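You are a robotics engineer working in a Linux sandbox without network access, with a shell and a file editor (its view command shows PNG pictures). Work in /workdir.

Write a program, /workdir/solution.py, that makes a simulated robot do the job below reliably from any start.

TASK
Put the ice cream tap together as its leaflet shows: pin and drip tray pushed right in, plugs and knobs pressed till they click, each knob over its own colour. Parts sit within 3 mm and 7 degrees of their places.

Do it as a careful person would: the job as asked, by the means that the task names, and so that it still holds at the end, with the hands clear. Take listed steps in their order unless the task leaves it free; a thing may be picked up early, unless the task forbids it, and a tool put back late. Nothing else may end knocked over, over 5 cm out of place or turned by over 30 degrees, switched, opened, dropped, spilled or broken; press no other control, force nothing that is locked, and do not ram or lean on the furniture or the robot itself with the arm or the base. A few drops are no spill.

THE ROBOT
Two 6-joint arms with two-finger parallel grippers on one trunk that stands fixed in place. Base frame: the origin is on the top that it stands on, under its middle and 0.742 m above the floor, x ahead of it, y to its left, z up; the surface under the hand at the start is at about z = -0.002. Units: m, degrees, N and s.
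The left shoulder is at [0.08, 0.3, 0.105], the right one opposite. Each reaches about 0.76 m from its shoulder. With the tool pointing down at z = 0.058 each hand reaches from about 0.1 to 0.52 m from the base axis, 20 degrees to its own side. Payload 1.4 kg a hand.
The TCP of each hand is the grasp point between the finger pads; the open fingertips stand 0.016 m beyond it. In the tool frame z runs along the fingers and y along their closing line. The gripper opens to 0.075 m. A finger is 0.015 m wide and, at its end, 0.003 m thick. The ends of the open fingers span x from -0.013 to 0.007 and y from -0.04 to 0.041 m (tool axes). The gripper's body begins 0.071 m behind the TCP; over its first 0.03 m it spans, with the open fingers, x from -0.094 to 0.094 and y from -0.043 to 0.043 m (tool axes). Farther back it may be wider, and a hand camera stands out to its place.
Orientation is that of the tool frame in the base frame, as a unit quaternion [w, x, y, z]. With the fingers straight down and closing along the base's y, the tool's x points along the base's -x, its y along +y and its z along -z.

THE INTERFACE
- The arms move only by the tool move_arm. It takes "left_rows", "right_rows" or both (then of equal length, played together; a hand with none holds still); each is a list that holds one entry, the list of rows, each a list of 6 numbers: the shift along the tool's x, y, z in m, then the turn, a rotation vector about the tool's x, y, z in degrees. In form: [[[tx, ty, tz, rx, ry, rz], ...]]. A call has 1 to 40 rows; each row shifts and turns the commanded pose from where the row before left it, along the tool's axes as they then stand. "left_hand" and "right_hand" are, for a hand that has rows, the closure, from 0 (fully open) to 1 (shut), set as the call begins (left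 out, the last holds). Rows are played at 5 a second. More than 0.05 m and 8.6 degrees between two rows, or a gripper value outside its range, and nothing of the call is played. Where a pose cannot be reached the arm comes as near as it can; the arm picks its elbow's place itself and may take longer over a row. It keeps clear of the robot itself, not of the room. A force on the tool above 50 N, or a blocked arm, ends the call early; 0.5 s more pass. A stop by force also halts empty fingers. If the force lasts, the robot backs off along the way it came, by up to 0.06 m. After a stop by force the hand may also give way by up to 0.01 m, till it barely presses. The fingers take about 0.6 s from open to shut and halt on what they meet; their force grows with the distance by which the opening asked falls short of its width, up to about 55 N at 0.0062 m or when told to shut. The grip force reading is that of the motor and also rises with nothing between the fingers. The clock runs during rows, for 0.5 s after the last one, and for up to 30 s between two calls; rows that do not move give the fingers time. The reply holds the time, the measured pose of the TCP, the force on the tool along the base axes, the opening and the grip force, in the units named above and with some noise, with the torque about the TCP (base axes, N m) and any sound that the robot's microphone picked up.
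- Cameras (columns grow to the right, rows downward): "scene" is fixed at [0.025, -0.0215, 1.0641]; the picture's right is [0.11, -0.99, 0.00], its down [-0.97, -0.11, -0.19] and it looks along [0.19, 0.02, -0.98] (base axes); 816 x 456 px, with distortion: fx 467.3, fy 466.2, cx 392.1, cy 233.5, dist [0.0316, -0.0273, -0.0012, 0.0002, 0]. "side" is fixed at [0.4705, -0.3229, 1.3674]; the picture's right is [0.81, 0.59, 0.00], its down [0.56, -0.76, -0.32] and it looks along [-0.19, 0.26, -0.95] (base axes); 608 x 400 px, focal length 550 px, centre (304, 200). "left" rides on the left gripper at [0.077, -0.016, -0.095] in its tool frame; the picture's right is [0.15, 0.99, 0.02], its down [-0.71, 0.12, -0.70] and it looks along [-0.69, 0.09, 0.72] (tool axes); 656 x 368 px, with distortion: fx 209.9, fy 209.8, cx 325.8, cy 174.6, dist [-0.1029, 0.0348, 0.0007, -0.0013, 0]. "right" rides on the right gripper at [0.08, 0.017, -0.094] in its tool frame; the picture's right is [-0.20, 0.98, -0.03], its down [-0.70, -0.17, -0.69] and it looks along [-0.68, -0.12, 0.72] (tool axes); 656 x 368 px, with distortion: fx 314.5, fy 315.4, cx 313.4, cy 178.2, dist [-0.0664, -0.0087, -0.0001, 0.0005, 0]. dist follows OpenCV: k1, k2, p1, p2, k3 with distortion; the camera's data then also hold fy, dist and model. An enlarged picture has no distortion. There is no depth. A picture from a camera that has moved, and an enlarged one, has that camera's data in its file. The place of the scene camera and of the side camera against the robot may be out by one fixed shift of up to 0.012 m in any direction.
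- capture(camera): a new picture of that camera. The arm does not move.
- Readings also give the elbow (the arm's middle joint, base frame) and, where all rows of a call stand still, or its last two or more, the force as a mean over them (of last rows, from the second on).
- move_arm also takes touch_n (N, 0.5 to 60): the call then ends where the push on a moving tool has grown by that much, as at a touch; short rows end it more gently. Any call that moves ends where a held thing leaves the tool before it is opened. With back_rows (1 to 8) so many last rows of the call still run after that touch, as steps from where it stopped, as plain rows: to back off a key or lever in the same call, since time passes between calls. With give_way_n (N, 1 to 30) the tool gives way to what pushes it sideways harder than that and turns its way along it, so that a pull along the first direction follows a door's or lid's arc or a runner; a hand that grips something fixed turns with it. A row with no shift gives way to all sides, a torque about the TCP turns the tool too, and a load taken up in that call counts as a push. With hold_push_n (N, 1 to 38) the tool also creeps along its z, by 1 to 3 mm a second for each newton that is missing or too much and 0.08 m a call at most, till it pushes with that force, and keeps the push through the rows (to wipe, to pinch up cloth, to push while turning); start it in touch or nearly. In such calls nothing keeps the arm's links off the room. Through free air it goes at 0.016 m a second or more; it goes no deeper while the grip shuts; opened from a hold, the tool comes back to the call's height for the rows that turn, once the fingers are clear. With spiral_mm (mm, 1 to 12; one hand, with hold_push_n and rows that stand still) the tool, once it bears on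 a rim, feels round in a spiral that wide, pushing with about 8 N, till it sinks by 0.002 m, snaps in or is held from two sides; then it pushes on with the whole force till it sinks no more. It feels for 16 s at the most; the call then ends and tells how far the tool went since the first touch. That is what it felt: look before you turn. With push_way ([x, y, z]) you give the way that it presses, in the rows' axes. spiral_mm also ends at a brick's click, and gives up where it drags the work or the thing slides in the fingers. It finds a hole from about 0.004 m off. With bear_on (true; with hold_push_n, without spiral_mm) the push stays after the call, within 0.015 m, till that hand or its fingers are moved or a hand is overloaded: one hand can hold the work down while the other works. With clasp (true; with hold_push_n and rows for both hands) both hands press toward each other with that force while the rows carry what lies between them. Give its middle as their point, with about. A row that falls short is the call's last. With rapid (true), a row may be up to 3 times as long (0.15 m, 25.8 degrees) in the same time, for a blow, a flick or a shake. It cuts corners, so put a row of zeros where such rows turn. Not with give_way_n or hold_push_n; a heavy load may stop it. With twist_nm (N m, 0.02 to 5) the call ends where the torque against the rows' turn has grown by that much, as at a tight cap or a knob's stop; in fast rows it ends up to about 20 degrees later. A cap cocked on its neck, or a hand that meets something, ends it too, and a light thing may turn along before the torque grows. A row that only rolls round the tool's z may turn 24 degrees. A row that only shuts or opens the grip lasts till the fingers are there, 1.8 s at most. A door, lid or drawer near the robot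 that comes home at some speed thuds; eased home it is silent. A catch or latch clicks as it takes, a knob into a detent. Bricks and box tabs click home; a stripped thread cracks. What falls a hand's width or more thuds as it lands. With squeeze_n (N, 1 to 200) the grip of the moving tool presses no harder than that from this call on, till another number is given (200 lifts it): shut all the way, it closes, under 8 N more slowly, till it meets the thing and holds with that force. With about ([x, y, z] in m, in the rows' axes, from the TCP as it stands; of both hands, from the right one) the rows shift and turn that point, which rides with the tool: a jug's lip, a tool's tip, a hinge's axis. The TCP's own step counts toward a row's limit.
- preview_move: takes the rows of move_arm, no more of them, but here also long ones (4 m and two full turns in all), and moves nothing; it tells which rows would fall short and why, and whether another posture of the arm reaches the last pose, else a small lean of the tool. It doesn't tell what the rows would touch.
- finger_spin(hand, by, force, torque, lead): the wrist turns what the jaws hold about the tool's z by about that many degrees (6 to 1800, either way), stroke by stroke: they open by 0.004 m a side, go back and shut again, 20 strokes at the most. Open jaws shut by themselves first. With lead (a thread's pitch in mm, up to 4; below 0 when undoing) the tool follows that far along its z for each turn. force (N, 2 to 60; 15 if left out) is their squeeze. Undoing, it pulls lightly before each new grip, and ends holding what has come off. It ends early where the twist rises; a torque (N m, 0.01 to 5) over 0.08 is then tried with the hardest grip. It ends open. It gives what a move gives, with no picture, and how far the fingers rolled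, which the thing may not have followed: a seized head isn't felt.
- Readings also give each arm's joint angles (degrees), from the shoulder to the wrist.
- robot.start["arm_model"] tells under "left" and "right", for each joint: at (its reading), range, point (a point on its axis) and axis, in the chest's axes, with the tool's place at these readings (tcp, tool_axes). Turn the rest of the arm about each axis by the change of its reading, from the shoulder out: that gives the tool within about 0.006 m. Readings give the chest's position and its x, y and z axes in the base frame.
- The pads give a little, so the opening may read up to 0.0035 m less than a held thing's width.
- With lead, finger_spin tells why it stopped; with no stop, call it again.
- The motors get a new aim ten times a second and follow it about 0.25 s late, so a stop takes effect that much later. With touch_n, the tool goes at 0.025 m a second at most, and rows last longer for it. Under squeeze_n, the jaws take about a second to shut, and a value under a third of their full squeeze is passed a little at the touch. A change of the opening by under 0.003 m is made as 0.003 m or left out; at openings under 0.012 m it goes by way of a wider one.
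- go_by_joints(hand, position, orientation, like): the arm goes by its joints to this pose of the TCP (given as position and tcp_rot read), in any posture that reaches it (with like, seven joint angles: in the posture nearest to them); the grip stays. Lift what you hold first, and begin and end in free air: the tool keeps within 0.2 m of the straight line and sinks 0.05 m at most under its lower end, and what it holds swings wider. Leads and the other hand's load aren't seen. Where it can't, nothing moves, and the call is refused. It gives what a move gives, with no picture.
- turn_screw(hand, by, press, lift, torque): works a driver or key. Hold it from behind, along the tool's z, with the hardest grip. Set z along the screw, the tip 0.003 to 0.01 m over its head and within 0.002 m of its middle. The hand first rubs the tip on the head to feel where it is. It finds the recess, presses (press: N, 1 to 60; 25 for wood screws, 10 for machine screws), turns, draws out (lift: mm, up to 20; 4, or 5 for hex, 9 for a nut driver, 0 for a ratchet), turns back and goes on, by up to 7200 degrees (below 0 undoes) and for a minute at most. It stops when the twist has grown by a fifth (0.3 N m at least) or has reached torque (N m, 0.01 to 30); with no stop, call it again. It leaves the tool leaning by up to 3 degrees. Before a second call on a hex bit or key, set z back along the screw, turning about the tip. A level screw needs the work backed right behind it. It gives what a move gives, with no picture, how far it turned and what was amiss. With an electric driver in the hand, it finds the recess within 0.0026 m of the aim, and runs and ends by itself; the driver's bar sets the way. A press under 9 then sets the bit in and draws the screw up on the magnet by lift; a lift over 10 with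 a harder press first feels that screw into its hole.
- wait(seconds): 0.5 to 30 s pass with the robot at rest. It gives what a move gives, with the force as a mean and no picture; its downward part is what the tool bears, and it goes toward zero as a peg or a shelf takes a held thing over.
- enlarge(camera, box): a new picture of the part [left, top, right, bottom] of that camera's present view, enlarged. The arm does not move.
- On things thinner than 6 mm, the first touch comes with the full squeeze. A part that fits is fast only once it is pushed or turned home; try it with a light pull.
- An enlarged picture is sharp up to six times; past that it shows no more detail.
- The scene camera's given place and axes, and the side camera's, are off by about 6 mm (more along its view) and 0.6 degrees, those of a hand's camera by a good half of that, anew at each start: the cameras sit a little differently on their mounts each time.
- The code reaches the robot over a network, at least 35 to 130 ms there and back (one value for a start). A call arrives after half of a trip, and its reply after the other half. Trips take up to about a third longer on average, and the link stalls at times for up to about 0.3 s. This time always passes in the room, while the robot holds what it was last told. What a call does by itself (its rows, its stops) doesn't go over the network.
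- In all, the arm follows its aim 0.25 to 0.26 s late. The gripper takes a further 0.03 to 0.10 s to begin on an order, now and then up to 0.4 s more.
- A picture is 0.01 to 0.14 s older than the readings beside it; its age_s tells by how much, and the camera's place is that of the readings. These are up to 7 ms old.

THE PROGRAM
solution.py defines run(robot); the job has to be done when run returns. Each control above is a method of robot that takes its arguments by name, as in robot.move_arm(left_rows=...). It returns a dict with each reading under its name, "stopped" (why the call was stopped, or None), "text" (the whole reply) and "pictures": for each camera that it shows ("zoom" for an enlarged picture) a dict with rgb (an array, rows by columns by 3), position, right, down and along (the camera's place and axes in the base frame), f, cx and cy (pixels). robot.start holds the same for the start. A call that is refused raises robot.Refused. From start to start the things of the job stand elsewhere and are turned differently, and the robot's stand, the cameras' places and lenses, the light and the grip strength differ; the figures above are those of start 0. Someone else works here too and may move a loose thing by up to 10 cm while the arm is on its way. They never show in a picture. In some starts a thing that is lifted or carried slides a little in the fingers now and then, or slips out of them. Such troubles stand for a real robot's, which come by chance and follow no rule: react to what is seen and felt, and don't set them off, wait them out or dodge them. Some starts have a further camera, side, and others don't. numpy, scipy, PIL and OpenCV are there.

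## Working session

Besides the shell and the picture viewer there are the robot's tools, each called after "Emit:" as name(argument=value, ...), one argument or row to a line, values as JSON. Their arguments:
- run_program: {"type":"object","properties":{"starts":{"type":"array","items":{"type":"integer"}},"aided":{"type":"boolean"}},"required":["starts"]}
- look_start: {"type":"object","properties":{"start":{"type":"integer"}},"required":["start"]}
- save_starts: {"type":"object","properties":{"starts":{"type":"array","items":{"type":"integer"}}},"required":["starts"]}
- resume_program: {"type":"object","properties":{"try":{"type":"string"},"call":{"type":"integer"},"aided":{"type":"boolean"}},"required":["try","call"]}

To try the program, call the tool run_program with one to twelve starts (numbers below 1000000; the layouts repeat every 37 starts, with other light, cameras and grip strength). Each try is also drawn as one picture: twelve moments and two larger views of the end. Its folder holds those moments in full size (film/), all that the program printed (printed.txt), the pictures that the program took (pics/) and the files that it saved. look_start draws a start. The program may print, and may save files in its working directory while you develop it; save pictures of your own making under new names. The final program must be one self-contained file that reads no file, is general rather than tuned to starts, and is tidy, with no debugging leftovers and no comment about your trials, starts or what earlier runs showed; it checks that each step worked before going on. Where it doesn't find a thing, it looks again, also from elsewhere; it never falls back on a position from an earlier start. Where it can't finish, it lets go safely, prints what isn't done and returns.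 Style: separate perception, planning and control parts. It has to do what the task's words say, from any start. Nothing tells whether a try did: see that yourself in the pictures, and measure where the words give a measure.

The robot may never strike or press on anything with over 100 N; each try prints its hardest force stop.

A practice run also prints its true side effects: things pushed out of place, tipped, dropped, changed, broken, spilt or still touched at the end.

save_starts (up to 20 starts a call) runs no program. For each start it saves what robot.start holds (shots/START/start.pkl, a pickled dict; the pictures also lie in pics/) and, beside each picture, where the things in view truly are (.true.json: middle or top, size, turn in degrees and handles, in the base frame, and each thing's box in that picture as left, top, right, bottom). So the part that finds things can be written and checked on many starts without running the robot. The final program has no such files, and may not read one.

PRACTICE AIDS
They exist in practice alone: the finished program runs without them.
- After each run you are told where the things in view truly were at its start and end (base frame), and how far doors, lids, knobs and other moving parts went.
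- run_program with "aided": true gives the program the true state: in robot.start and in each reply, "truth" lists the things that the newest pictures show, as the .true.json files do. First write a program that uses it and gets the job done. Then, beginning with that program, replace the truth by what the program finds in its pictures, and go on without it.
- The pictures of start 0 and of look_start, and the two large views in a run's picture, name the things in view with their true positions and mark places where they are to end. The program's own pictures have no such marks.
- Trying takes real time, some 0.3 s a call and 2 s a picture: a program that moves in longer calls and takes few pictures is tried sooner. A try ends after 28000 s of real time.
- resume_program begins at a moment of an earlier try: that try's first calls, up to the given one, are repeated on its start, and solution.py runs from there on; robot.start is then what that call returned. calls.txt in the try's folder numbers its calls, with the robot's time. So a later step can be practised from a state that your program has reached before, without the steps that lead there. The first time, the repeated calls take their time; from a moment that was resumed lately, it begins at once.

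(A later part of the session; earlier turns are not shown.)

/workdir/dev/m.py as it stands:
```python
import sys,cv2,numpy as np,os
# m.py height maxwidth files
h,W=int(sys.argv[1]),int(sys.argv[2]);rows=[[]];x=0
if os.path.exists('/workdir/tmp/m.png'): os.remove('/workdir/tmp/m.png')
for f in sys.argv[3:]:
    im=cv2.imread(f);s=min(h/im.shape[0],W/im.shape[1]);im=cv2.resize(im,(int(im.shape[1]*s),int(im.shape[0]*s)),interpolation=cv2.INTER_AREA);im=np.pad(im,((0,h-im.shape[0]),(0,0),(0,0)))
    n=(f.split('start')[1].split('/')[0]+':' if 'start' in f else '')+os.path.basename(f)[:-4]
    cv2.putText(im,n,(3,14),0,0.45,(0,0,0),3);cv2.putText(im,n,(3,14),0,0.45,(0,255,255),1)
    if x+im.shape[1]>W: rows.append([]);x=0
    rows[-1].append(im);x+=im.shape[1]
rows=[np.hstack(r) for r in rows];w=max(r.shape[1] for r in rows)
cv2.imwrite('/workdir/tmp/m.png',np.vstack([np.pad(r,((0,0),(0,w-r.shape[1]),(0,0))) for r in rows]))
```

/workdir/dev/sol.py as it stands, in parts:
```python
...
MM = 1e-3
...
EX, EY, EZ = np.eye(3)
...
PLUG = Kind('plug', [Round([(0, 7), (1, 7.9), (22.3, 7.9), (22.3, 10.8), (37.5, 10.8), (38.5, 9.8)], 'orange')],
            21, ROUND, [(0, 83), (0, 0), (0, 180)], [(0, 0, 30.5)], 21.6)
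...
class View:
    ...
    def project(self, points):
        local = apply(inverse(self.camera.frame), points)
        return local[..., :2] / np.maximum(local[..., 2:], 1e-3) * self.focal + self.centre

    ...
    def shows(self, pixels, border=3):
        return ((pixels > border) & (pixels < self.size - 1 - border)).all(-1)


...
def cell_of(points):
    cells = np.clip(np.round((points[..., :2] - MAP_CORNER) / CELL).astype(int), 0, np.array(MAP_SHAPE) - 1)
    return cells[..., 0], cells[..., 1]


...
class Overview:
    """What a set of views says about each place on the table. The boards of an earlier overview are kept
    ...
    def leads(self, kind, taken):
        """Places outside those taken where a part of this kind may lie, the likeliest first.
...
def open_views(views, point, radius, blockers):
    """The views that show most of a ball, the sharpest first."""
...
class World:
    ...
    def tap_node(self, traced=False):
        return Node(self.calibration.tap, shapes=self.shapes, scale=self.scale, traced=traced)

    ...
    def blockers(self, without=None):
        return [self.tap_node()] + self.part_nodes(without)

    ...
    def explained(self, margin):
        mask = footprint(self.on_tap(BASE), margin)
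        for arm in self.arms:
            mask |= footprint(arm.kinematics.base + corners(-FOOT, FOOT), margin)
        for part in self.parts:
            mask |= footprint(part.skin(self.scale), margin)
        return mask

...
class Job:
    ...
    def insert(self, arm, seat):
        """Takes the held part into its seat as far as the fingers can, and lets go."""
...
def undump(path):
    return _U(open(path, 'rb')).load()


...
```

Emit:
run_program(
  starts=[120,122,123,124,125,126,127,128,129,130,148,149],
)

```text
start 120: the program ran to its end; ended at 1520 s after 980 calls; force stops 0; side effects: none; picture: runs/029_start120/film.png
truly, at the start (base frame, m): draw valve middle [0.193, 0.127, 0.039], turned -1.0 degrees; draw lever middle [0.26, -0.187, 0.028], turned 61.0 degrees; draw valve middle [0.477, 0.285, 0.039], turned -156.0 degrees; draw lever middle [0.516, -0.073, 0.028], turned -33.0 degrees; draw valve middle [0.295, 0.226, 0.039], turned 172.0 degrees; draw lever middle [0.259, 0.027, 0.028], turned 64.0 degrees; pivot pin middle [0.396, -0.213, 0.003], turned -178.0 degrees; drip tray middle [0.139, -0.038, 0.006], turned 71.0 degrees; lever knob middle [0.252, 0.191, 0.009], turned -40.0 degrees; lever knob middle [0.266, 0.102, 0.013], turned 125.0 degrees; lever knob middle [0.389, 0.202, 0.009], turned 47.0 degrees; bleed plug middle [0.231, 0.294, 0.007], turned 102.0 degrees; bleed plug middle [0.378, 0.154, 0.007], turned 165.0 degrees; thumb nut middle [0.317, -0.366, 0.097], turned -86.0 degrees; sump filter middle [0.4, 0.384, 0.026], turned 91.0 degrees; pump roller middle [0.344, -0.423, 0.053], turned 94.0 degrees
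truly, at the end (base frame, m): draw valve middle [0.405, -0.051, 0.102], turned -102.0 degrees; draw lever middle [0.376, 0.003, 0.143], turned -88.0 degrees; draw valve middle [0.402, 0.005, 0.102], turned -128.0 degrees; draw lever middle [0.375, 0.059, 0.143], turned -88.0 degrees; draw valve middle [0.4, 0.06, 0.102], turned -145.0 degrees; draw lever middle [0.378, -0.051, 0.143], turned -87.0 degrees; pivot pin middle [0.37, -0.011, 0.12], turned -88.0 degrees; drip tray middle [0.36, 0.001, 0.014], turned 92.0 degrees; lever knob middle [0.367, 0.058, 0.184], turned 107.0 degrees; lever knob middle [0.369, 0.003, 0.184], turned 79.0 degrees; lever knob middle [0.371, -0.052, 0.184], turned 169.0 degrees; bleed plug middle [0.44, 0.061, 0.108], turned 95.0 degrees; bleed plug middle [0.444, -0.049, 0.108], turned 23.0 degrees; thumb nut middle [0.317, -0.366, 0.097], turned -86.0 degrees; thumb nut middle [0.326, -0.483, 0.097], turned -86.0 degrees; pump cover middle [0.321, -0.425, 0.071], turned -86.0 degrees
The tap is put together.

start 122: the program ran to its end; ended at 1412 s after 950 calls; force stops 0; side effects: none; picture: runs/029_start122/film.png
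truly, at the start (base frame, m): draw valve middle [0.446, 0.146, 0.035], turned -4.0 degrees; draw lever middle [0.471, -0.184, 0.025], turned 84.0 degrees; draw valve middle [0.308, 0.084, 0.035], turned -51.0 degrees; draw lever middle [0.382, 0.203, 0.025], turned 104.0 degrees; draw valve middle [0.405, -0.187, 0.035], turned -138.0 degrees; draw lever middle [0.266, -0.264, 0.025], turned 132.0 degrees; pivot pin middle [0.418, -0.242, 0.001], turned -170.0 degrees; drip tray middle [0.175, -0.005, 0.004], turned -49.0 degrees; lever knob middle [0.342, 0.15, 0.006], turned -64.0 degrees; lever knob middle [0.401, 0.13, 0.006], turned -93.0 degrees; lever knob middle [0.288, 0.155, 0.006], turned 125.0 degrees; bleed plug middle [0.21, 0.255, 0.004], turned 159.0 degrees; bleed plug middle [0.426, 0.268, 0.004], turned -36.0 degrees; spindle nut middle [0.334, 0.319, 0.004], turned 145.0 degrees; sump filter middle [0.411, 0.384, 0.024], turned 133.0 degrees; pump roller middle [0.292, -0.305, 0.005], turned 51.0 degrees
truly, at the end (base frame, m): draw valve middle [0.387, 0.027, 0.095], turned 61.0 degrees; draw lever middle [0.374, -0.03, 0.134], turned -77.0 degrees; draw valve middle [0.41, -0.076, 0.095], turned -141.0 degrees; draw lever middle [0.362, 0.021, 0.134], turned -77.0 degrees; draw valve middle [0.398, -0.025, 0.095], turned -169.0 degrees; draw lever middle [0.386, -0.082, 0.134], turned -77.0 degrees; pivot pin middle [0.37, -0.046, 0.112], turned -77.0 degrees; drip tray middle [0.359, -0.032, 0.011], turned -77.0 degrees; lever knob middle [0.355, 0.02, 0.173], turned 148.0 degrees; lever knob middle [0.367, -0.032, 0.173], turned 174.0 degrees; lever knob middle [0.379, -0.084, 0.173], turned -168.0 degrees; bleed plug middle [0.447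, -0.068, 0.101], turned 73.0 degrees; bleed plug middle [0.424, 0.035, 0.101], turned 70.0 degrees; thumb nut middle [0.279, -0.446, 0.094], turned -17.0 degrees; pump cover middle [0.334, -0.464, 0.068], turned -17.0 degrees; roller retainer middle [0.336, -0.458, 0.069], turned -18.0 degrees
The tap is put together.

start 123: the program ran to its end; ended at 1005 s after 477 calls; force stops 0; side effects: none; picture: runs/029_start123/film.png
truly, at the start (base frame, m): draw valve middle [0.307, 0.234, 0.038], turned -111.0 degrees; draw lever middle [0.366, -0.393, 0.027], turned -48.0 degrees; draw valve middle [0.501, -0.194, 0.038], turned 45.0 degrees; draw lever middle [0.319, 0.09, 0.027], turned 28.0 degrees; draw valve middle [0.514, -0.1, 0.038], turned 21.0 degrees; draw lever middle [0.438, -0.209, 0.027], turned 118.0 degrees; pivot pin middle [0.422, -0.276, 0.001], turned -171.0 degrees; drip tray middle [0.194, -0.043, 0.004], turned 87.0 degrees; lever knob middle [0.426, 0.089, 0.007], turned 159.0 degrees; lever knob middle [0.196, 0.105, 0.007], turned 48.0 degrees; lever knob middle [0.38, 0.172, 0.007], turned -112.0 degrees; bleed plug middle [0.289, 0.177, 0.004], turned 49.0 degrees; bleed plug middle [0.48, 0.248, 0.004], turned 175.0 degrees; sump filter middle [0.405, 0.292, 0.024], turned 141.0 degrees; rinse jet middle [0.426, 0.369, 0.002], turned 132.0 degrees; rinse jet middle [0.342, 0.358, 0.002], turned 62.0 degrees
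truly, at the end (base frame, m): draw valve middle [0.403, -0.007, 0.101], turned -141.0 degrees; draw lever middle [0.366, -0.393, 0.027], turned -48.0 degrees; draw valve middle [0.411, -0.118, 0.101], turned 9.0 degrees; draw lever middle [0.319, 0.09, 0.027], turned 28.0 degrees; draw valve middle [0.406, -0.062, 0.101], turned -13.0 degrees; draw lever middle [0.438, -0.209, 0.027], turned 118.0 degrees; pivot pin middle [0.422, -0.276, 0.001], turned -171.0 degrees; drip tray middle [0.194, -0.043, 0.004], turned 87.0 degrees; lever knob middle [0.426, 0.089, 0.007], turned 159.0 degrees; lever knob middle [0.196, 0.105, 0.007], turned 48.0 degrees; lever knob middle [0.38, 0.172, 0.007], turned -112.0 degrees; bleed plug middle [0.443, -0.004, 0.108], turned 68.0 degrees; bleed plug middle [0.48, 0.248, 0.004], turned 175.0 degrees; thumb nut middle [0.349, -0.472, 0.094], turned -87.0 degrees; pump cover middle [0.352, -0.53, 0.068], turned -87.0 degrees; roller retainer middle [0.358, -0.53, 0.069], turned -87.0 degrees
Setback: a part is not in sight
Setback: a part is not in sight
Setback: a part is not in sight
Setback: a part is not in sight
Not done: plug, lever, lever, lever, pin, vanilla knob, berry knob, cocoa knob, drip tray

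start 124: the program ran to its end; ended at 1961 s after 1169 calls; force stops 0; side effects: none; picture: runs/029_start124/film.png
truly, at the start (base frame, m): draw valve middle [0.113, -0.023, 0.037], turned 126.0 degrees; draw lever middle [0.101, -0.15, 0.026], turned 137.0 degrees; draw valve middle [0.17, 0.061, 0.037], turned -103.0 degrees; draw lever middle [0.465, 0.069, 0.026], turned 65.0 degrees; draw valve middle [0.231, -0.219, 0.037], turned -70.0 degrees; draw lever middle [0.539, 0.118, 0.026], turned 36.0 degrees; pivot pin middle [0.313, -0.302, 0.001], turned 173.0 degrees; drip tray middle [0.224, -0.061, 0.004], turned -96.0 degrees; lever knob middle [0.483, 0.108, 0.007], turned 178.0 degrees; lever knob middle [0.251, 0.116, 0.007], turned 121.0 degrees; lever knob middle [0.371, 0.107, 0.007], turned 90.0 degrees; bleed plug middle [0.292, 0.195, 0.005], turned -89.0 degrees; bleed plug middle [0.37, 0.21, 0.005], turned -136.0 degrees; spindle nut middle [0.356, 0.3, 0.005], turned 92.0 degrees; rinse jet middle [0.398, 0.335, 0.004], turned 103.0 degrees; rinse jet middle [0.444, 0.276, 0.004], turned 126.0 degrees
truly, at the end (base frame, m): draw valve middle [0.365, -0.152, 0.098], turned -16.0 degrees; draw lever middle [0.353, -0.042, 0.138], turned -97.0 degrees; draw valve middle [0.372, -0.099, 0.098], turned 173.0 degrees; draw lever middle [0.347, -0.095, 0.138], turned -97.0 degrees; draw valve middle [0.379, -0.045, 0.098], turned -66.0 degrees; draw lever middle [0.34, -0.149, 0.138], turned -97.0 degrees; pivot pin middle [0.338, -0.109, 0.116], turned -97.0 degrees; drip tray middle [0.331, -0.092, 0.012], turned -97.0 degrees; lever knob middle [0.346, -0.041, 0.179], turned 67.0 degrees; lever knob middle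 [0.34, -0.094, 0.179], turned -172.0 degrees; lever knob middle [0.333, -0.148, 0.179], turned 127.0 degrees; bleed plug middle [0.418, -0.05, 0.104], turned 67.0 degrees; bleed plug middle [0.404, -0.157, 0.104], turned -139.0 degrees; thumb nut middle [0.217, -0.44, 0.096], turned -122.0 degrees; pump cover middle [0.186, -0.49, 0.07], turned -122.0 degrees; roller retainer middle [0.191, -0.493, 0.071], turned -122.0 degrees
Setback: the fingers meet something over the pin
Setback: the fingers meet something over the pin
The tap is put together.

start 125: the program ran to its end; ended at 1148 s after 569 calls; force stops 0; side effects: none; picture: runs/029_start125/film.png
truly, at the start (base frame, m): draw valve middle [0.25, 0.021, 0.038], turned 72.0 degrees; draw lever middle [0.133, 0.155, 0.027], turned -65.0 degrees; draw valve middle [0.294, -0.418, 0.038], turned 11.0 degrees; draw lever middle [0.426, 0.024, 0.027], turned -169.0 degrees; draw valve middle [0.384, -0.309, 0.038], turned 41.0 degrees; draw lever middle [0.378, 0.018, 0.027], turned 17.0 degrees; pivot pin middle [0.425, -0.361, 0.002], turned -166.0 degrees; drip tray middle [0.211, -0.13, 0.006], turned -80.0 degrees; lever knob middle [0.383, 0.102, 0.008], turned -135.0 degrees; lever knob middle [0.141, -0.027, 0.008], turned -32.0 degrees; lever knob middle [0.453, 0.11, 0.008], turned 180.0 degrees; bleed plug middle [0.295, 0.027, 0.006], turned -92.0 degrees; bleed plug middle [0.247, 0.119, 0.006], turned 126.0 degrees; rinse jet middle [0.333, 0.283, 0.005], turned 111.0 degrees; rinse jet middle [0.312, 0.246, 0.005], turned 55.0 degrees; rinse arm middle [0.311, 0.338, 0.007], turned -170.0 degrees
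truly, at the end (base frame, m): draw valve middle [0.423, -0.188, 0.097], turned 25.0 degrees; draw lever middle [0.133, 0.155, 0.027], turned -65.0 degrees; draw valve middle [0.407, -0.083, 0.097], turned 114.0 degrees; draw lever middle [0.426, 0.024, 0.027], turned -169.0 degrees; draw valve middle [0.415, -0.136, 0.097], turned 29.0 degrees; draw lever middle [0.378, 0.018, 0.027], turned 17.0 degrees; pivot pin middle [0.425, -0.361, 0.002], turned -166.0 degrees; drip tray middle [0.211, -0.13, 0.006], turned -80.0 degrees; lever knob middle [0.383, 0.102, 0.008], turned -135.0 degrees; lever knob middle [0.141, -0.027, 0.008], turned -32.0 degrees; lever knob middle [0.453, 0.11, 0.008], turned 180.0 degrees; bleed plug middle [0.298, 0.075, 0.015], turned -77.0 degrees; bleed plug middle [0.461, -0.182, 0.104], turned 71.0 degrees; thumb nut middle [0.314, -0.556, 0.101], turned -80.0 degrees; rinse arm middle [0.311, 0.338, 0.007], turned -170.0 degrees; glasswasher sump middle [0.304, 0.506, 0.064], turned -87.0 degrees
Setback: the plug cannot be seated as it is held
Setback: the plug cannot be seated as it is held
Setback: the plug cannot be seated as it is held
Setback: the plug cannot be seated as it is held
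Not done: plug, lever, lever, lever, pin, vanilla knob, berry knob, cocoa knob, drip tray

start 126: the program ran to its end; ended at 1485 s after 988 calls; force stops 0; side effects: none; picture: runs/029_start126/film.png
truly, at the start (base frame, m): draw valve middle [0.475, -0.106, 0.035], turned 122.0 degrees; draw lever middle [0.084, -0.171, 0.024], turned 158.0 degrees; draw valve middle [0.197, 0.14, 0.035], turned -40.0 degrees; draw lever middle [0.313, -0.305, 0.024], turned -49.0 degrees; draw valve middle [0.348, 0.123, 0.035], turned 172.0 degrees; draw lever middle [0.202, 0.307, 0.024], turned -79.0 degrees; pivot pin middle [0.349, -0.234, -0.002], turned -165.0 degrees; drip tray middle [0.212, -0.128, 0.002], turned 89.0 degrees; lever knob middle [0.442, 0.123, 0.004], turned -100.0 degrees; lever knob middle [0.37, 0.167, 0.004], turned -106.0 degrees; lever knob middle [0.195, 0.075, 0.004], turned -139.0 degrees; bleed plug middle [0.29, 0.27, 0.002], turned 146.0 degrees; bleed plug middle [0.377, 0.275, 0.002], turned 2.0 degrees; sump filter middle [0.476, 0.307, 0.022], turned 106.0 degrees; spindle nut middle [0.333, 0.33, 0.002], turned 132.0 degrees; rinse jet middle [0.446, 0.391, 0.001], turned 78.0 degrees
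truly, at the end (base frame, m): draw valve middle [0.374, -0.095, 0.099], turned 111.0 degrees; draw lever middle [0.35, -0.038, 0.141], turned -92.0 degrees; draw valve middle [0.376, -0.039, 0.099], turned -141.0 degrees; draw lever middle [0.348, -0.094, 0.141], turned -92.0 degrees; draw valve middle [0.378, 0.017, 0.099], turned -142.0 degrees; draw lever middle [0.352, 0.018, 0.141], turned -92.0 degrees; pivot pin middle [0.342, -0.052, 0.117], turned -92.0 degrees; drip tray middle [0.333, -0.037, 0.01], turned 88.0 degrees; lever knob middle [0.344, 0.018, 0.182], turned 77.0 degrees; lever knob middle [0.343, -0.038, 0.182], turned 148.0 degrees; lever knob middle [0.341, -0.094, 0.182], turned 163.0 degrees; bleed plug middle [0.415, -0.097, 0.105], turned -171.0 degrees; bleed plug middle [0.419, 0.016, 0.105], turned 76.0 degrees; thumb nut middle [0.191, -0.416, 0.095], turned -100.0 degrees; pump cover middle [0.18, -0.475, 0.068], turned -100.0 degrees; roller retainer middle [0.186, -0.477, 0.069], turned -100.0 degrees
The tap is put together.

start 127: the program ran to its end; ended at 1271 s after 867 calls; force stops 0; side effects: none; picture: runs/029_start127/film.png
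truly, at the start (base frame, m): draw valve middle [0.266, -0.206, 0.034], turned -91.0 degrees; draw lever middle [0.16, 0.126, 0.023], turned 91.0 degrees; draw valve middle [0.229, 0.081, 0.034], turned 169.0 degrees; draw lever middle [0.382, 0.096, 0.023], turned 27.0 degrees; draw valve middle [0.28, 0.213, 0.034], turned 106.0 degrees; draw lever middle [0.159, -0.229, 0.023], turned 134.0 degrees; pivot pin middle [0.299, -0.25, 0.0], turned 169.0 degrees; drip tray middle [0.151, -0.099, 0.003], turned -114.0 degrees; lever knob middle [0.294, 0.161, 0.005], turned -104.0 degrees; lever knob middle [0.246, 0.152, 0.009], turned 94.0 degrees; lever knob middle [0.379, 0.161, 0.005], turned -179.0 degrees; bleed plug middle [0.355, 0.255, 0.003], turned -95.0 degrees; bleed plug middle [0.419, 0.258, 0.003], turned -21.0 degrees; spindle nut middle [0.353, 0.342, 0.003], turned 74.0 degrees; sump filter middle [0.476, 0.355, 0.022], turned 96.0 degrees; rinse jet middle [0.391, 0.415, 0.003], turned 40.0 degrees
truly, at the end (base frame, m): draw valve middle [0.344, -0.095, 0.091], turned -99.0 degrees; draw lever middle [0.328, -0.042, 0.129], turned -98.0 degrees; draw valve middle [0.352, -0.045, 0.091], turned 99.0 degrees; draw lever middle [0.334, 0.01, 0.129], turned -98.0 degrees; draw valve middle [0.358, 0.005, 0.091], turned 150.0 degrees; draw lever middle [0.321, -0.093, 0.129], turned -98.0 degrees; pivot pin middle [0.319, -0.054, 0.109], turned -98.0 degrees; drip tray middle [0.313, -0.04, 0.01], turned -98.0 degrees; lever knob middle [0.327, 0.011, 0.168], turned 171.0 degrees; lever knob middle [0.321, -0.041, 0.168], turned 5.0 degrees; lever knob middle [0.314, -0.092, 0.168], turned -174.0 degrees; bleed plug middle [0.395, 0.001,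 0.097], turned 60.0 degrees; bleed plug middle [0.381, -0.101, 0.097], turned 74.0 degrees; thumb nut middle [0.192, -0.393, 0.095], turned -89.0 degrees; pump cover middle [0.193, -0.452, 0.069], turned -89.0 degrees; thumb nut middle [0.193, -0.511, 0.095], turned -89.0 degrees
The tap is put together.

start 128: the program ran to its end; ended at 1449 s after 935 calls; force stops 0; side effects: none; picture: runs/029_start128/film.png
truly, at the start (base frame, m): draw valve middle [0.177, 0.011, 0.031], turned -20.0 degrees; draw lever middle [0.461, 0.008, 0.02], turned -137.0 degrees; draw valve middle [0.487, -0.309, 0.031], turned 65.0 degrees; draw lever middle [0.207, -0.331, 0.02], turned 37.0 degrees; draw valve middle [0.246, -0.121, 0.031], turned 159.0 degrees; draw lever middle [0.396, 0.041, 0.02], turned 50.0 degrees; pivot pin middle [0.359, -0.317, -0.003], turned -160.0 degrees; drip tray middle [0.111, -0.121, 0.0], turned 120.0 degrees; lever knob middle [0.357, 0.105, 0.002], turned -161.0 degrees; lever knob middle [0.444, 0.093, 0.002], turned -164.0 degrees; lever knob middle [0.329, 0.05, 0.002], turned 152.0 degrees; bleed plug middle [0.216, 0.095, 0.0], turned -74.0 degrees; bleed plug middle [0.532, 0.16, 0.0], turned -18.0 degrees; sump filter middle [0.416, 0.269, 0.021], turned 42.0 degrees; ice cream tap middle [0.36, -0.12, 0.053], turned -84.0 degrees; rinse jet middle [0.328, 0.322, 0.0], turned 130.0 degrees
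truly, at the end (base frame, m): draw valve middle [0.374, -0.119, 0.088], turned -75.0 degrees; draw lever middle [0.346, -0.07, 0.126], turned -84.0 degrees; draw valve middle [0.369, -0.068, 0.088], turned 148.0 degrees; draw lever middle [0.356, -0.171, 0.126], turned -84.0 degrees; draw valve middle [0.379, -0.17, 0.088], turned 158.0 degrees; draw lever middle [0.35, -0.121, 0.126], turned -84.0 degrees; pivot pin middle [0.345, -0.135, 0.105], turned -84.0 degrees; drip tray middle [0.335, -0.121, 0.007], turned -84.0 degrees; lever knob middle [0.339, -0.071, 0.164], turned 67.0 degrees; lever knob middle [0.344, -0.122, 0.164], turned -174.0 degrees; lever knob middle [0.349, -0.172, 0.164], turned 168.0 degrees; bleed plug middle [0.416, -0.166, 0.094], turned 129.0 degrees; bleed plug middle [0.406, -0.065, 0.094], turned 69.0 degrees; thumb nut middle [0.257, -0.503, 0.096], turned -100.0 degrees; pump cover middle [0.246, -0.563, 0.069], turned -100.0 degrees; roller retainer middle [0.252, -0.564, 0.07], turned -100.0 degrees
The tap is put together.

start 129: the program ran to its end; ended at 1912 s after 1210 calls; force stops 0; side effects: none; picture: runs/029_start129/film.png
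truly, at the start (base frame, m): draw valve middle [0.138, 0.071, 0.036], turned -16.0 degrees; draw lever middle [0.149, 0.218, 0.025], turned -128.0 degrees; draw valve middle [0.389, -0.164, 0.036], turned -106.0 degrees; draw lever middle [0.484, -0.044, 0.025], turned 118.0 degrees; draw valve middle [0.195, 0.079, 0.036], turned 145.0 degrees; draw lever middle [0.38, 0.151, 0.025], turned 109.0 degrees; pivot pin middle [0.381, -0.224, 0.0], turned -170.0 degrees; drip tray middle [0.227, -0.044, 0.003], turned -83.0 degrees; lever knob middle [0.461, 0.132, 0.006], turned -38.0 degrees; lever knob middle [0.302, 0.156, 0.006], turned -106.0 degrees; lever knob middle [0.233, 0.156, 0.006], turned -155.0 degrees; bleed plug middle [0.376, 0.189, 0.004], turned 19.0 degrees; bleed plug middle [0.464, 0.297, 0.004], turned 51.0 degrees; sump filter middle [0.434, 0.376, 0.023], turned 66.0 degrees; pump roller middle [0.301, -0.345, 0.005], turned 101.0 degrees; spindle nut middle [0.271, 0.286, 0.003], turned 119.0 degrees
truly, at the end (base frame, m): draw valve middle [0.371, 0.037, 0.097], turned 7.0 degrees; draw lever middle [0.35, -0.019, 0.138], turned -85.0 degrees; draw valve middle [0.38, -0.071, 0.097], turned 175.0 degrees; draw lever middle [0.354, -0.074, 0.138], turned -85.0 degrees; draw valve middle [0.375, -0.017, 0.097], turned 84.0 degrees; draw lever middle [0.346, 0.035, 0.138], turned -85.0 degrees; pivot pin middle [0.344, -0.034, 0.116], turned -85.0 degrees; drip tray middle [0.334, -0.021, 0.011], turned -85.0 degrees; lever knob middle [0.338, 0.035, 0.179], turned -50.0 degrees; lever knob middle [0.343, -0.02, 0.179], turned 155.0 degrees; lever knob middle [0.347, -0.074, 0.179], turned 154.0 degrees; bleed plug middle [0.419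, -0.068, 0.104], turned 53.0 degrees; bleed plug middle [0.41, 0.04, 0.104], turned 79.0 degrees; thumb nut middle [0.219, -0.395, 0.095], turned -50.0 degrees; thumb nut middle [0.295, -0.485, 0.095], turned -50.0 degrees; pump cover middle [0.257, -0.44, 0.069], turned -50.0 degrees
Setback: the plug is not seen in the fingers
Setback: the vanilla knob is not where it was
The tap is put together.

start 130: the program ran to its end; ended at 1525 s after 996 calls; force stops 0; side effects: none; picture: runs/029_start130/film.png
truly, at the start (base frame, m): draw valve middle [0.52, -0.233, 0.044], turned -145.0 degrees; draw lever middle [0.248, -0.477, 0.032], turned 83.0 degrees; draw valve middle [0.351, -0.216, 0.044], turned 110.0 degrees; draw lever middle [0.382, -0.179, 0.032], turned 50.0 degrees; draw valve middle [0.41, -0.486, 0.044], turned 77.0 degrees; draw lever middle [0.527, -0.491, 0.032], turned 56.0 degrees; pivot pin middle [0.472, -0.547, 0.006], turned -174.0 degrees; drip tray middle [0.275, -0.338, 0.01], turned -86.0 degrees; lever knob middle [0.397, -0.104, 0.012], turned 12.0 degrees; lever knob middle [0.24, -0.141, 0.012], turned -71.0 degrees; lever knob middle [0.478, -0.156, 0.012], turned -131.0 degrees; bleed plug middle [0.293, -0.096, 0.01], turned -15.0 degrees; bleed plug middle [0.49, -0.106, 0.01], turned 150.0 degrees; glasswasher sump middle [0.318, 0.334, 0.072], turned -91.0 degrees; ice cream tap middle [0.426, -0.346, 0.069], turned -80.0 degrees; leaflet middle [0.567, 0.354, 0.132], turned -82.0 degrees
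truly, at the end (base frame, m): draw valve middle [0.432, -0.287, 0.107], turned -149.0 degrees; draw lever middle [0.415, -0.347, 0.149], turned -80.0 degrees; draw valve middle [0.451, -0.398, 0.107], turned 152.0 degrees; draw lever middle [0.425, -0.403, 0.149], turned -80.0 degrees; draw valve middle [0.442, -0.343, 0.107], turned 40.0 degrees; draw lever middle [0.406, -0.292, 0.149], turned -80.0 degrees; pivot pin middle [0.41, -0.364, 0.126], turned -80.0 degrees; drip tray middle [0.399, -0.352, 0.018], turned -80.0 degrees; lever knob middle [0.399, -0.294, 0.191], turned -152.0 degrees; lever knob middle [0.407, -0.349, 0.191], turned 160.0 degrees; lever knob middle [0.417, -0.404, 0.191], turned -147.0 degrees; bleed plug middle [0.491, -0.392, 0.114], turned -172.0 degrees; bleed plug middle [0.472, -0.281, 0.114], turned 137.0 degrees; glasswasher sump middle [0.318, 0.334, 0.072], turned -91.0 degrees; ice cream tap middle [0.426, -0.346, 0.069], turned -80.0 degrees; leaflet middle [0.567, 0.354, 0.132], turned -82.0 degrees
The tap is put together.

start 148: the program ran to its end; ended at 1338 s after 909 calls; force stops 0; side effects: none; picture: runs/029_start148/film.png
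truly, at the start (base frame, m): draw valve middle [0.157, 0.192, 0.041], turned -23.0 degrees; draw lever middle [0.191, 0.241, 0.03], turned 77.0 degrees; draw valve middle [0.434, 0.16, 0.041], turned 148.0 degrees; draw lever middle [0.126, -0.024, 0.03], turned -4.0 degrees; draw valve middle [0.331, -0.132, 0.041], turned 38.0 degrees; draw lever middle [0.505, -0.099, 0.03], turned -20.0 degrees; pivot pin middle [0.385, -0.19, 0.005], turned -172.0 degrees; drip tray middle [0.228, 0.001, 0.008], turned -73.0 degrees; lever knob middle [0.44, 0.299, 0.015], turned 136.0 degrees; lever knob middle [0.286, 0.232, 0.011], turned 29.0 degrees; lever knob middle [0.248, 0.164, 0.011], turned 163.0 degrees; bleed plug middle [0.197, -0.158, 0.017], turned 73.0 degrees; bleed plug middle [0.37, 0.171, 0.008], turned -67.0 degrees; spindle nut middle [0.287, 0.335, 0.009], turned 130.0 degrees; sump filter middle [0.356, 0.428, 0.026], turned 149.0 degrees; pump roller middle [0.301, -0.432, 0.055], turned 138.0 degrees
truly, at the end (base frame, m): draw valve middle [0.375, 0.073, 0.102], turned 4.0 degrees; draw lever middle [0.36, 0.015, 0.142], turned -79.0 degrees; draw valve middle [0.386, 0.02, 0.102], turned -129.0 degrees; draw lever middle [0.35, 0.068, 0.142], turned -79.0 degrees; draw valve middle [0.396, -0.033, 0.102], turned -14.0 degrees; draw lever middle [0.371, -0.038, 0.142], turned -79.0 degrees; pivot pin middle [0.356, 0.0, 0.12], turned -79.0 degrees; drip tray middle [0.345, 0.012, 0.016], turned -79.0 degrees; lever knob middle [0.343, 0.067, 0.182], turned 126.0 degrees; lever knob middle [0.353, 0.014, 0.182], turned 161.0 degrees; lever knob middle [0.364, -0.04, 0.182], turned -169.0 degrees; bleed plug middle [0.435, -0.026, 0.108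], turned 75.0 degrees; bleed plug middle [0.414, 0.081, 0.108], turned 97.0 degrees; thumb nut middle [0.242, -0.41, 0.1], turned -42.0 degrees; pump cover middle [0.286, -0.449, 0.074], turned -42.0 degrees; thumb nut middle [0.33, -0.488, 0.1], turned -42.0 degrees
The tap is put together.

start 149: the program ran to its end; ended at 1854 s after 1178 calls; force stops 0; side effects: none; picture: runs/029_start149/film.png
truly, at the start (base frame, m): draw valve middle [0.181, 0.241, 0.036], turned -163.0 degrees; draw lever middle [0.319, 0.325, 0.025], turned 22.0 degrees; draw valve middle [0.547, 0.313, 0.036], turned -54.0 degrees; draw lever middle [0.401, -0.09, 0.025], turned -33.0 degrees; draw valve middle [0.162, 0.124, 0.036], turned -24.0 degrees; draw lever middle [0.347, -0.235, 0.025], turned -171.0 degrees; pivot pin middle [0.399, -0.146, -0.001], turned -161.0 degrees; drip tray middle [0.216, 0.014, 0.002], turned -81.0 degrees; lever knob middle [0.389, 0.274, 0.005], turned -154.0 degrees; lever knob middle [0.369, 0.21, 0.009], turned 121.0 degrees; lever knob middle [0.45, 0.237, 0.005], turned 28.0 degrees; bleed plug middle [0.24, 0.357, 0.003], turned 159.0 degrees; bleed plug middle [0.24, 0.286, 0.003], turned -87.0 degrees; thumb nut middle [0.336, -0.343, 0.093], turned -107.0 degrees; sump filter middle [0.432, 0.382, 0.021], turned 118.0 degrees; worn roller middle [0.314, -0.377, 0.049], turned 73.0 degrees
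truly, at the end (base frame, m): draw valve middle [0.397, 0.102, 0.098], turned -142.0 degrees; draw lever middle [0.371, 0.101, 0.139], turned -87.0 degrees; draw valve middle [0.403, -0.008, 0.098], turned 1.0 degrees; draw lever middle [0.374, 0.046, 0.139], turned -87.0 degrees; draw valve middle [0.4, 0.047, 0.098], turned 10.0 degrees; draw lever middle [0.377, -0.01, 0.139], turned -87.0 degrees; pivot pin middle [0.368, 0.03, 0.116], turned -87.0 degrees; drip tray middle [0.358, 0.045, 0.01], turned -87.0 degrees; lever knob middle [0.364, 0.101, 0.18], turned 77.0 degrees; lever knob middle [0.367, 0.045, 0.18], turned 107.0 degrees; lever knob middle [0.369, -0.01, 0.18], turned 153.0 degrees; bleed plug middle [0.443, -0.007, 0.104], turned -67.0 degrees; bleed plug middle [0.437, 0.104, 0.104], turned 71.0 degrees; thumb nut middle [0.302, -0.455, 0.093], turned -107.0 degrees; thumb nut middle [0.336, -0.343, 0.093], turned -107.0 degrees; pump cover middle [0.319, -0.399, 0.067], turned -107.0 degrees
Setback: the left arm meets something
Setback: the right arm was stopped: stopped in row 5 (right hand): the held thing left the tool; the commanded pose is now the measured one
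The tap is put together.
```

```bash
cd /workdir && cat dev/lg.sh; grep -n "stock\|SETBACK\|recognise plug\|transfer plug" runs/029_start123/dbg/log.txt | cut -c1-260 | head -50
```

```text
#!/bin/bash
# lg.sh run start [from] [to]
awk -v a=${3:-0} -v b=${4:-99999} '{n=substr($1,2)+0; if(substr($1,1,1)!="[" || (n>=a && n<=b)) print}' /workdir/runs/$(printf %03d $1)_start$2/dbg/log.txt | grep -v "${SKIP:-  nudge\|  feed\|  tap \|travel\|CHECKP\|\] cal}" | sed 's/  */ /g; s/\[ /[/g; s/array//g; s/np.float64//g' | cut -c1-${W:-170}
55:[56 124s] stock [('drip ', 0.87), ('valve', 0.74), ('valve', 0.69), ('valve', 0.59), ('plug', 0.71), ('vanil', 0.59), ('berry', 0.73), ('cocoa', 0.8), ('pin', 0.53), ('lever', 0.56), ('lever', 0.5), ('lever', 0.46)]
64:[68 194s] recognise plug 0.2 1.0 [0.241 0.287 0.014] None
290:[216 380s] transfer plug [40.  55.  92.3] left 2.2 lean -50 None
292:[219 388s] recognise plug 0.59 0.1 [0.307 0.177 0.002] (0.59, array([ 0.6,  1.2,  0.7, -1.7, -0. ,  0.2]))
383:[288 485s] SETBACK a part is not in sight
421:[337 589s] stock [('valve', 0.74), ('valve', 0.69), ('valve', 0.59), ('plug', 0.71), ('drip ', 0.9), ('vanil', 0.64), ('berry', 0.6), ('cocoa', 0.81), ('pin', 0.55), ('lever', 0.58), ('lever', 0.57), ('lever', 0.54)]
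424:[341 626s] recognise plug 0.21 1.0 [0.24  0.288 0.011] None
432:[345 636s] SETBACK a part is not in sight
472:[393 739s] stock [('valve', 0.74), ('valve', 0.69), ('valve', 0.59), ('plug', 0.71), ('drip ', 0.86), ('vanil', 0.6), ('berry', 0.59), ('cocoa', 0.82), ('pin', 0.54), ('lever', 0.56), ('lever', 0.53), ('lever', 0.47)]
478:[401 790s] recognise plug 0.21 1.0 [0.24  0.288 0.012] None
489:[409 815s] SETBACK a part is not in sight
528:[457 919s] stock [('valve', 0.74), ('valve', 0.69), ('valve', 0.59), ('plug', 0.71), ('drip ', 0.9), ('vanil', 0.59), ('berry', 0.71), ('cocoa', 0.84), ('pin', 0.53), ('lever', 0.56), ('lever', 0.53), ('lever', 0.33)]
534:[465 970s] recognise plug 0.16 1.0 [0.232 0.31  0.012] None
545:[473 993s] SETBACK a part is not in sight
```

```bash
cd /workdir && grep -n "SETBACK\|recognise plug\|transfer plug\|picked\| held" runs/029_start125/dbg/log.txt | cut -c1-200 | sed -n '/transfer plug/,$p' | head -80
```

```text
298:[205 362s] transfer plug [ 40.  -55.   92.3] left 3.6 lean 80 None
300:[208 370s] recognise plug 0.63 0.1 [0.234 0.119 0.006] (0.63, array([-0.6, -1.8, -1.9,  0.1, -0. , -0. ]))
310:[214 377s] picked plug miss 1.1 width 20.4
313:[217 380s] held 0.66 80 [ 0.3 -0.3 -0.8 -0.1  0.5  0.2] [ 36.  45.  45. -10.  -7.   5.  -8.]
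320:[225 399s] held 0.4 63 [ 1.2 -0.3 -0.9  0.   0.4 -0.5] [ 10.  10.  10.  -4. -28. -64. -46.]
327:[229 403s] held 0.5 61 [-0.9 -0.3  0.2 -0.  -0.3  0.1] [ 19.  25.  26.  -8. -41. -34. -49.]
347:[243 431s] held 0.43 35 [-0.2  0.3  0.2  0.1  0.9 -0. ] [  7.  12. -12.   9. -19. -48. -20.]
384:[274 478s] transfer plug [40.  55.  92.3] left 4.3 lean -50 None
386:[277 484s] recognise plug 0.7 0.1 [0.28  0.027 0.005] (0.7, array([-0.3,  3.6, -2.3, -1. , -0. ,  0.1]))
396:[283 491s] picked plug miss 0.6 width 19.8
399:[286 494s] held 0.64 39 [-2.2 -0.2  1.3 -0.2  5.8 -0.2] [ 16.  28.   6. -17. -16. -31. -29.]
400:[286 494s] SETBACK the plug cannot be seated as it is held
402:[291 503s] held 0.62 39 [-0.1 -0.   0.1 -0.   0.2 -0. ] [26. 29.]
463:[360 676s] transfer plug [40.  55.  92.3] left 4.3 lean -50 None
465:[363 688s] recognise plug 0.74 0.1 [ 0.277 -0.012  0.006] (0.74, array([-0. ,  0.6,  1. , -0.2,  0. ,  0. ]))
477:[371 697s] picked plug miss 1.0 width 20.1
480:[374 700s] held 0.66 39 [-2.2 -0.2  1.5 -0.3  6.7 -0.3] [  9.  29.  14. -17. -30. -27. -29.]
481:[374 700s] SETBACK the plug cannot be seated as it is held
483:[379 708s] held 0.64 39 [ 0.  -0.  -0.  -0.  -0.1 -0. ] [28. 29.]
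546:[450 888s] transfer plug [40.  55.  92.3] left 4.4 lean -50 None
548:[453 899s] recognise plug 0.62 0.1 [0.257 0.017 0.006] (0.62, array([-0.4,  2.4, -0.7, -0.2,  0. ,  0. ]))
559:[460 908s] picked plug miss 0.4 width 20.1
562:[463 910s] held 0.6 49 [-1.  -0.3 -0.4 -0.3  6.2 -0.4] [ 14.  29.  30. -17. -17. -37. -34.]
563:[463 910s] SETBACK the plug cannot be seated as it is held
565:[468 918s] held 0.68 40 [-0.1  0.   0.2 -0.   0.7 -0. ] [31. 32.]
626:[536 1089s] transfer plug [40.  55.  92.3] left 4.9 lean -50 None
628:[539 1102s] recognise plug 0.64 0.1 [0.2   0.062 0.006] (0.64, array([-0.7,  1.9, -1.5,  0.9, -0. , -0.1]))
639:[546 1111s] picked plug miss 0.6 width 20.1
642:[549 1113s] held 0.69 40 [-2.5 -0.2  2.1  0.  16.1 -0. ] [ 13.  25.  32.  10.   5. -25. -15.]
643:[549 1113s] SETBACK the plug cannot be seated as it is held
645:[554 1124s] held 0.67 40 [ 0.1 -0.  -0.2  0.   0.1 -0. ] [31. 34.]
```

```bash
cd /workdir && ls runs/029_start123/dbg/*map.png; python3 dev/m.py 400 640 runs/029_start123/film/11_*.png $(ls runs/029_start123/dbg/*map.png | head -1); cat > dev/t_miss.py <<'E'
import sys,glob; sys.path.insert(0,'/workdir/dev')
from sol import *
import sol
w,views=undump(sys.argv[1]); at=np.array([float(sys.argv[2]),float(sys.argv[3]),w.table])
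o=Overview(views,w.tap_node(),w.table,None)
print('boards',[b[0].round(3).tolist() for b in o.boards])
print('seen',o.seen[cell_of(at)],'leads',o.leads(PLUG,w.explained(3*MM)).round(3).tolist())
print('open',len(open_views(views,at+0.012*EZ,0.02,o.blockers)),len(open_views(views,at+0.012*EZ,0.02,o.blockers[:1])))
ims=[]
for v in open_views(views,at+0.012*EZ,0.02,o.blockers[:1])[:4]:
    im=np.clip(v.rgb,0,255).astype(np.uint8)[...,::-1].copy()
    cv2.circle(im,tuple(v.project(at).astype(int).tolist()),25,(0,0,255))
    for b in o.boards:
        pts=np.linspace(b[0,0],b[0,1],50); px=v.project(pts)
        for p in px[v.shows(px)]: cv2.circle(im,tuple(p.astype(int).tolist()),1,(0,255,0))
    ims.append(cv2.resize(im,(560,314)))
while len(ims)<4: ims.append(ims[0]*0)
cv2.imwrite('/workdir/tmp/n.png',np.vstack([np.hstack(ims[:2]),np.hstack(ims[2:])]))
E
python3 dev/t_miss.py runs/029_start123/dbg/0056_survey.pkl 0.49 0.248
```

```text
runs/029_start123/dbg/0068_map.png
runs/029_start123/dbg/0345_map.png
runs/029_start123/dbg/0409_map.png
runs/029_start123/dbg/0473_map.png
boards [[[0.597, -0.256, -0.008], [0.534, 0.174, -0.008]], [[0.517, -0.71, -0.008], [0.462, -0.283, -0.008]], [[0.501, 0.402, -0.008], [0.439, 0.827, -0.008]], [[0.445, 0.184, -0.008], [0.331, 0.599, -0.008]]]
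seen 0 leads [[0.3, 0.172, -0.008], [0.255, 0.293, -0.008]]
open 0 7
```

View /workdir/tmp/m.png

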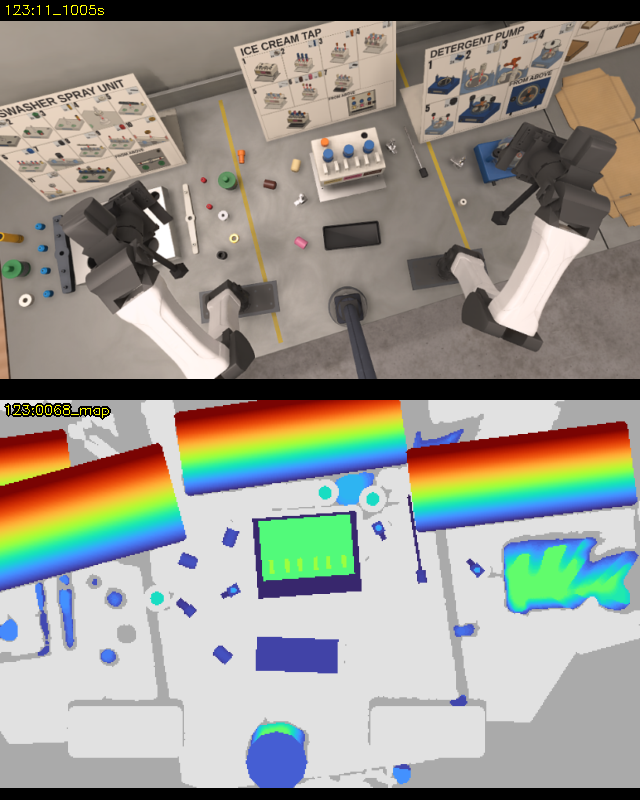

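View /workdir/tmp/n.png

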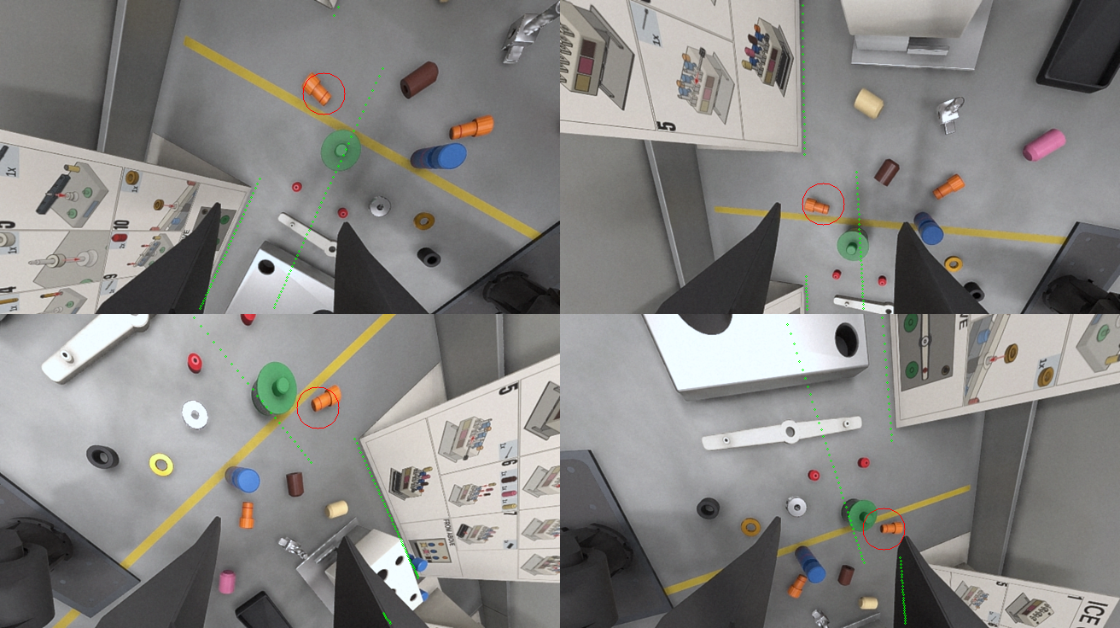

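```bash
cd /workdir && ls runs/*/dbg/*_survey.pkl | wc -l; cat > dev/t_boards.py <<'E'
import sys,glob,os; sys.path.insert(0,'/workdir/dev')
from sol import *
import sol
fs=sorted(glob.glob('/workdir/runs/02[2-9]_*/dbg/*_survey.pkl'))[int(sys.argv[1])::2]
os.makedirs('/workdir/tmp/clouds',exist_ok=True)
class Stop(Exception): pass
for f in fs:
    def spy(points,table,tap):
        np.savez('/workdir/tmp/clouds/%s_%s.npz'%(f.split('/')[3],f.split('/')[-1][:4]),points=points,table=table,tap=tap); raise Stop
    sol.find_boards=spy
    try:
        w,views=undump(f); Overview(views,w.tap_node(),w.table,None)
    except Stop: pass
    except Exception as e: print(f,e)
E
time (python3 dev/t_boards.py 0 & python3 dev/t_boards.py 1; wait); ls tmp/clouds | wc -l
```

```text
217
167
real	3m33.685s
user	6m46.059s
sys	0m5.667s
```

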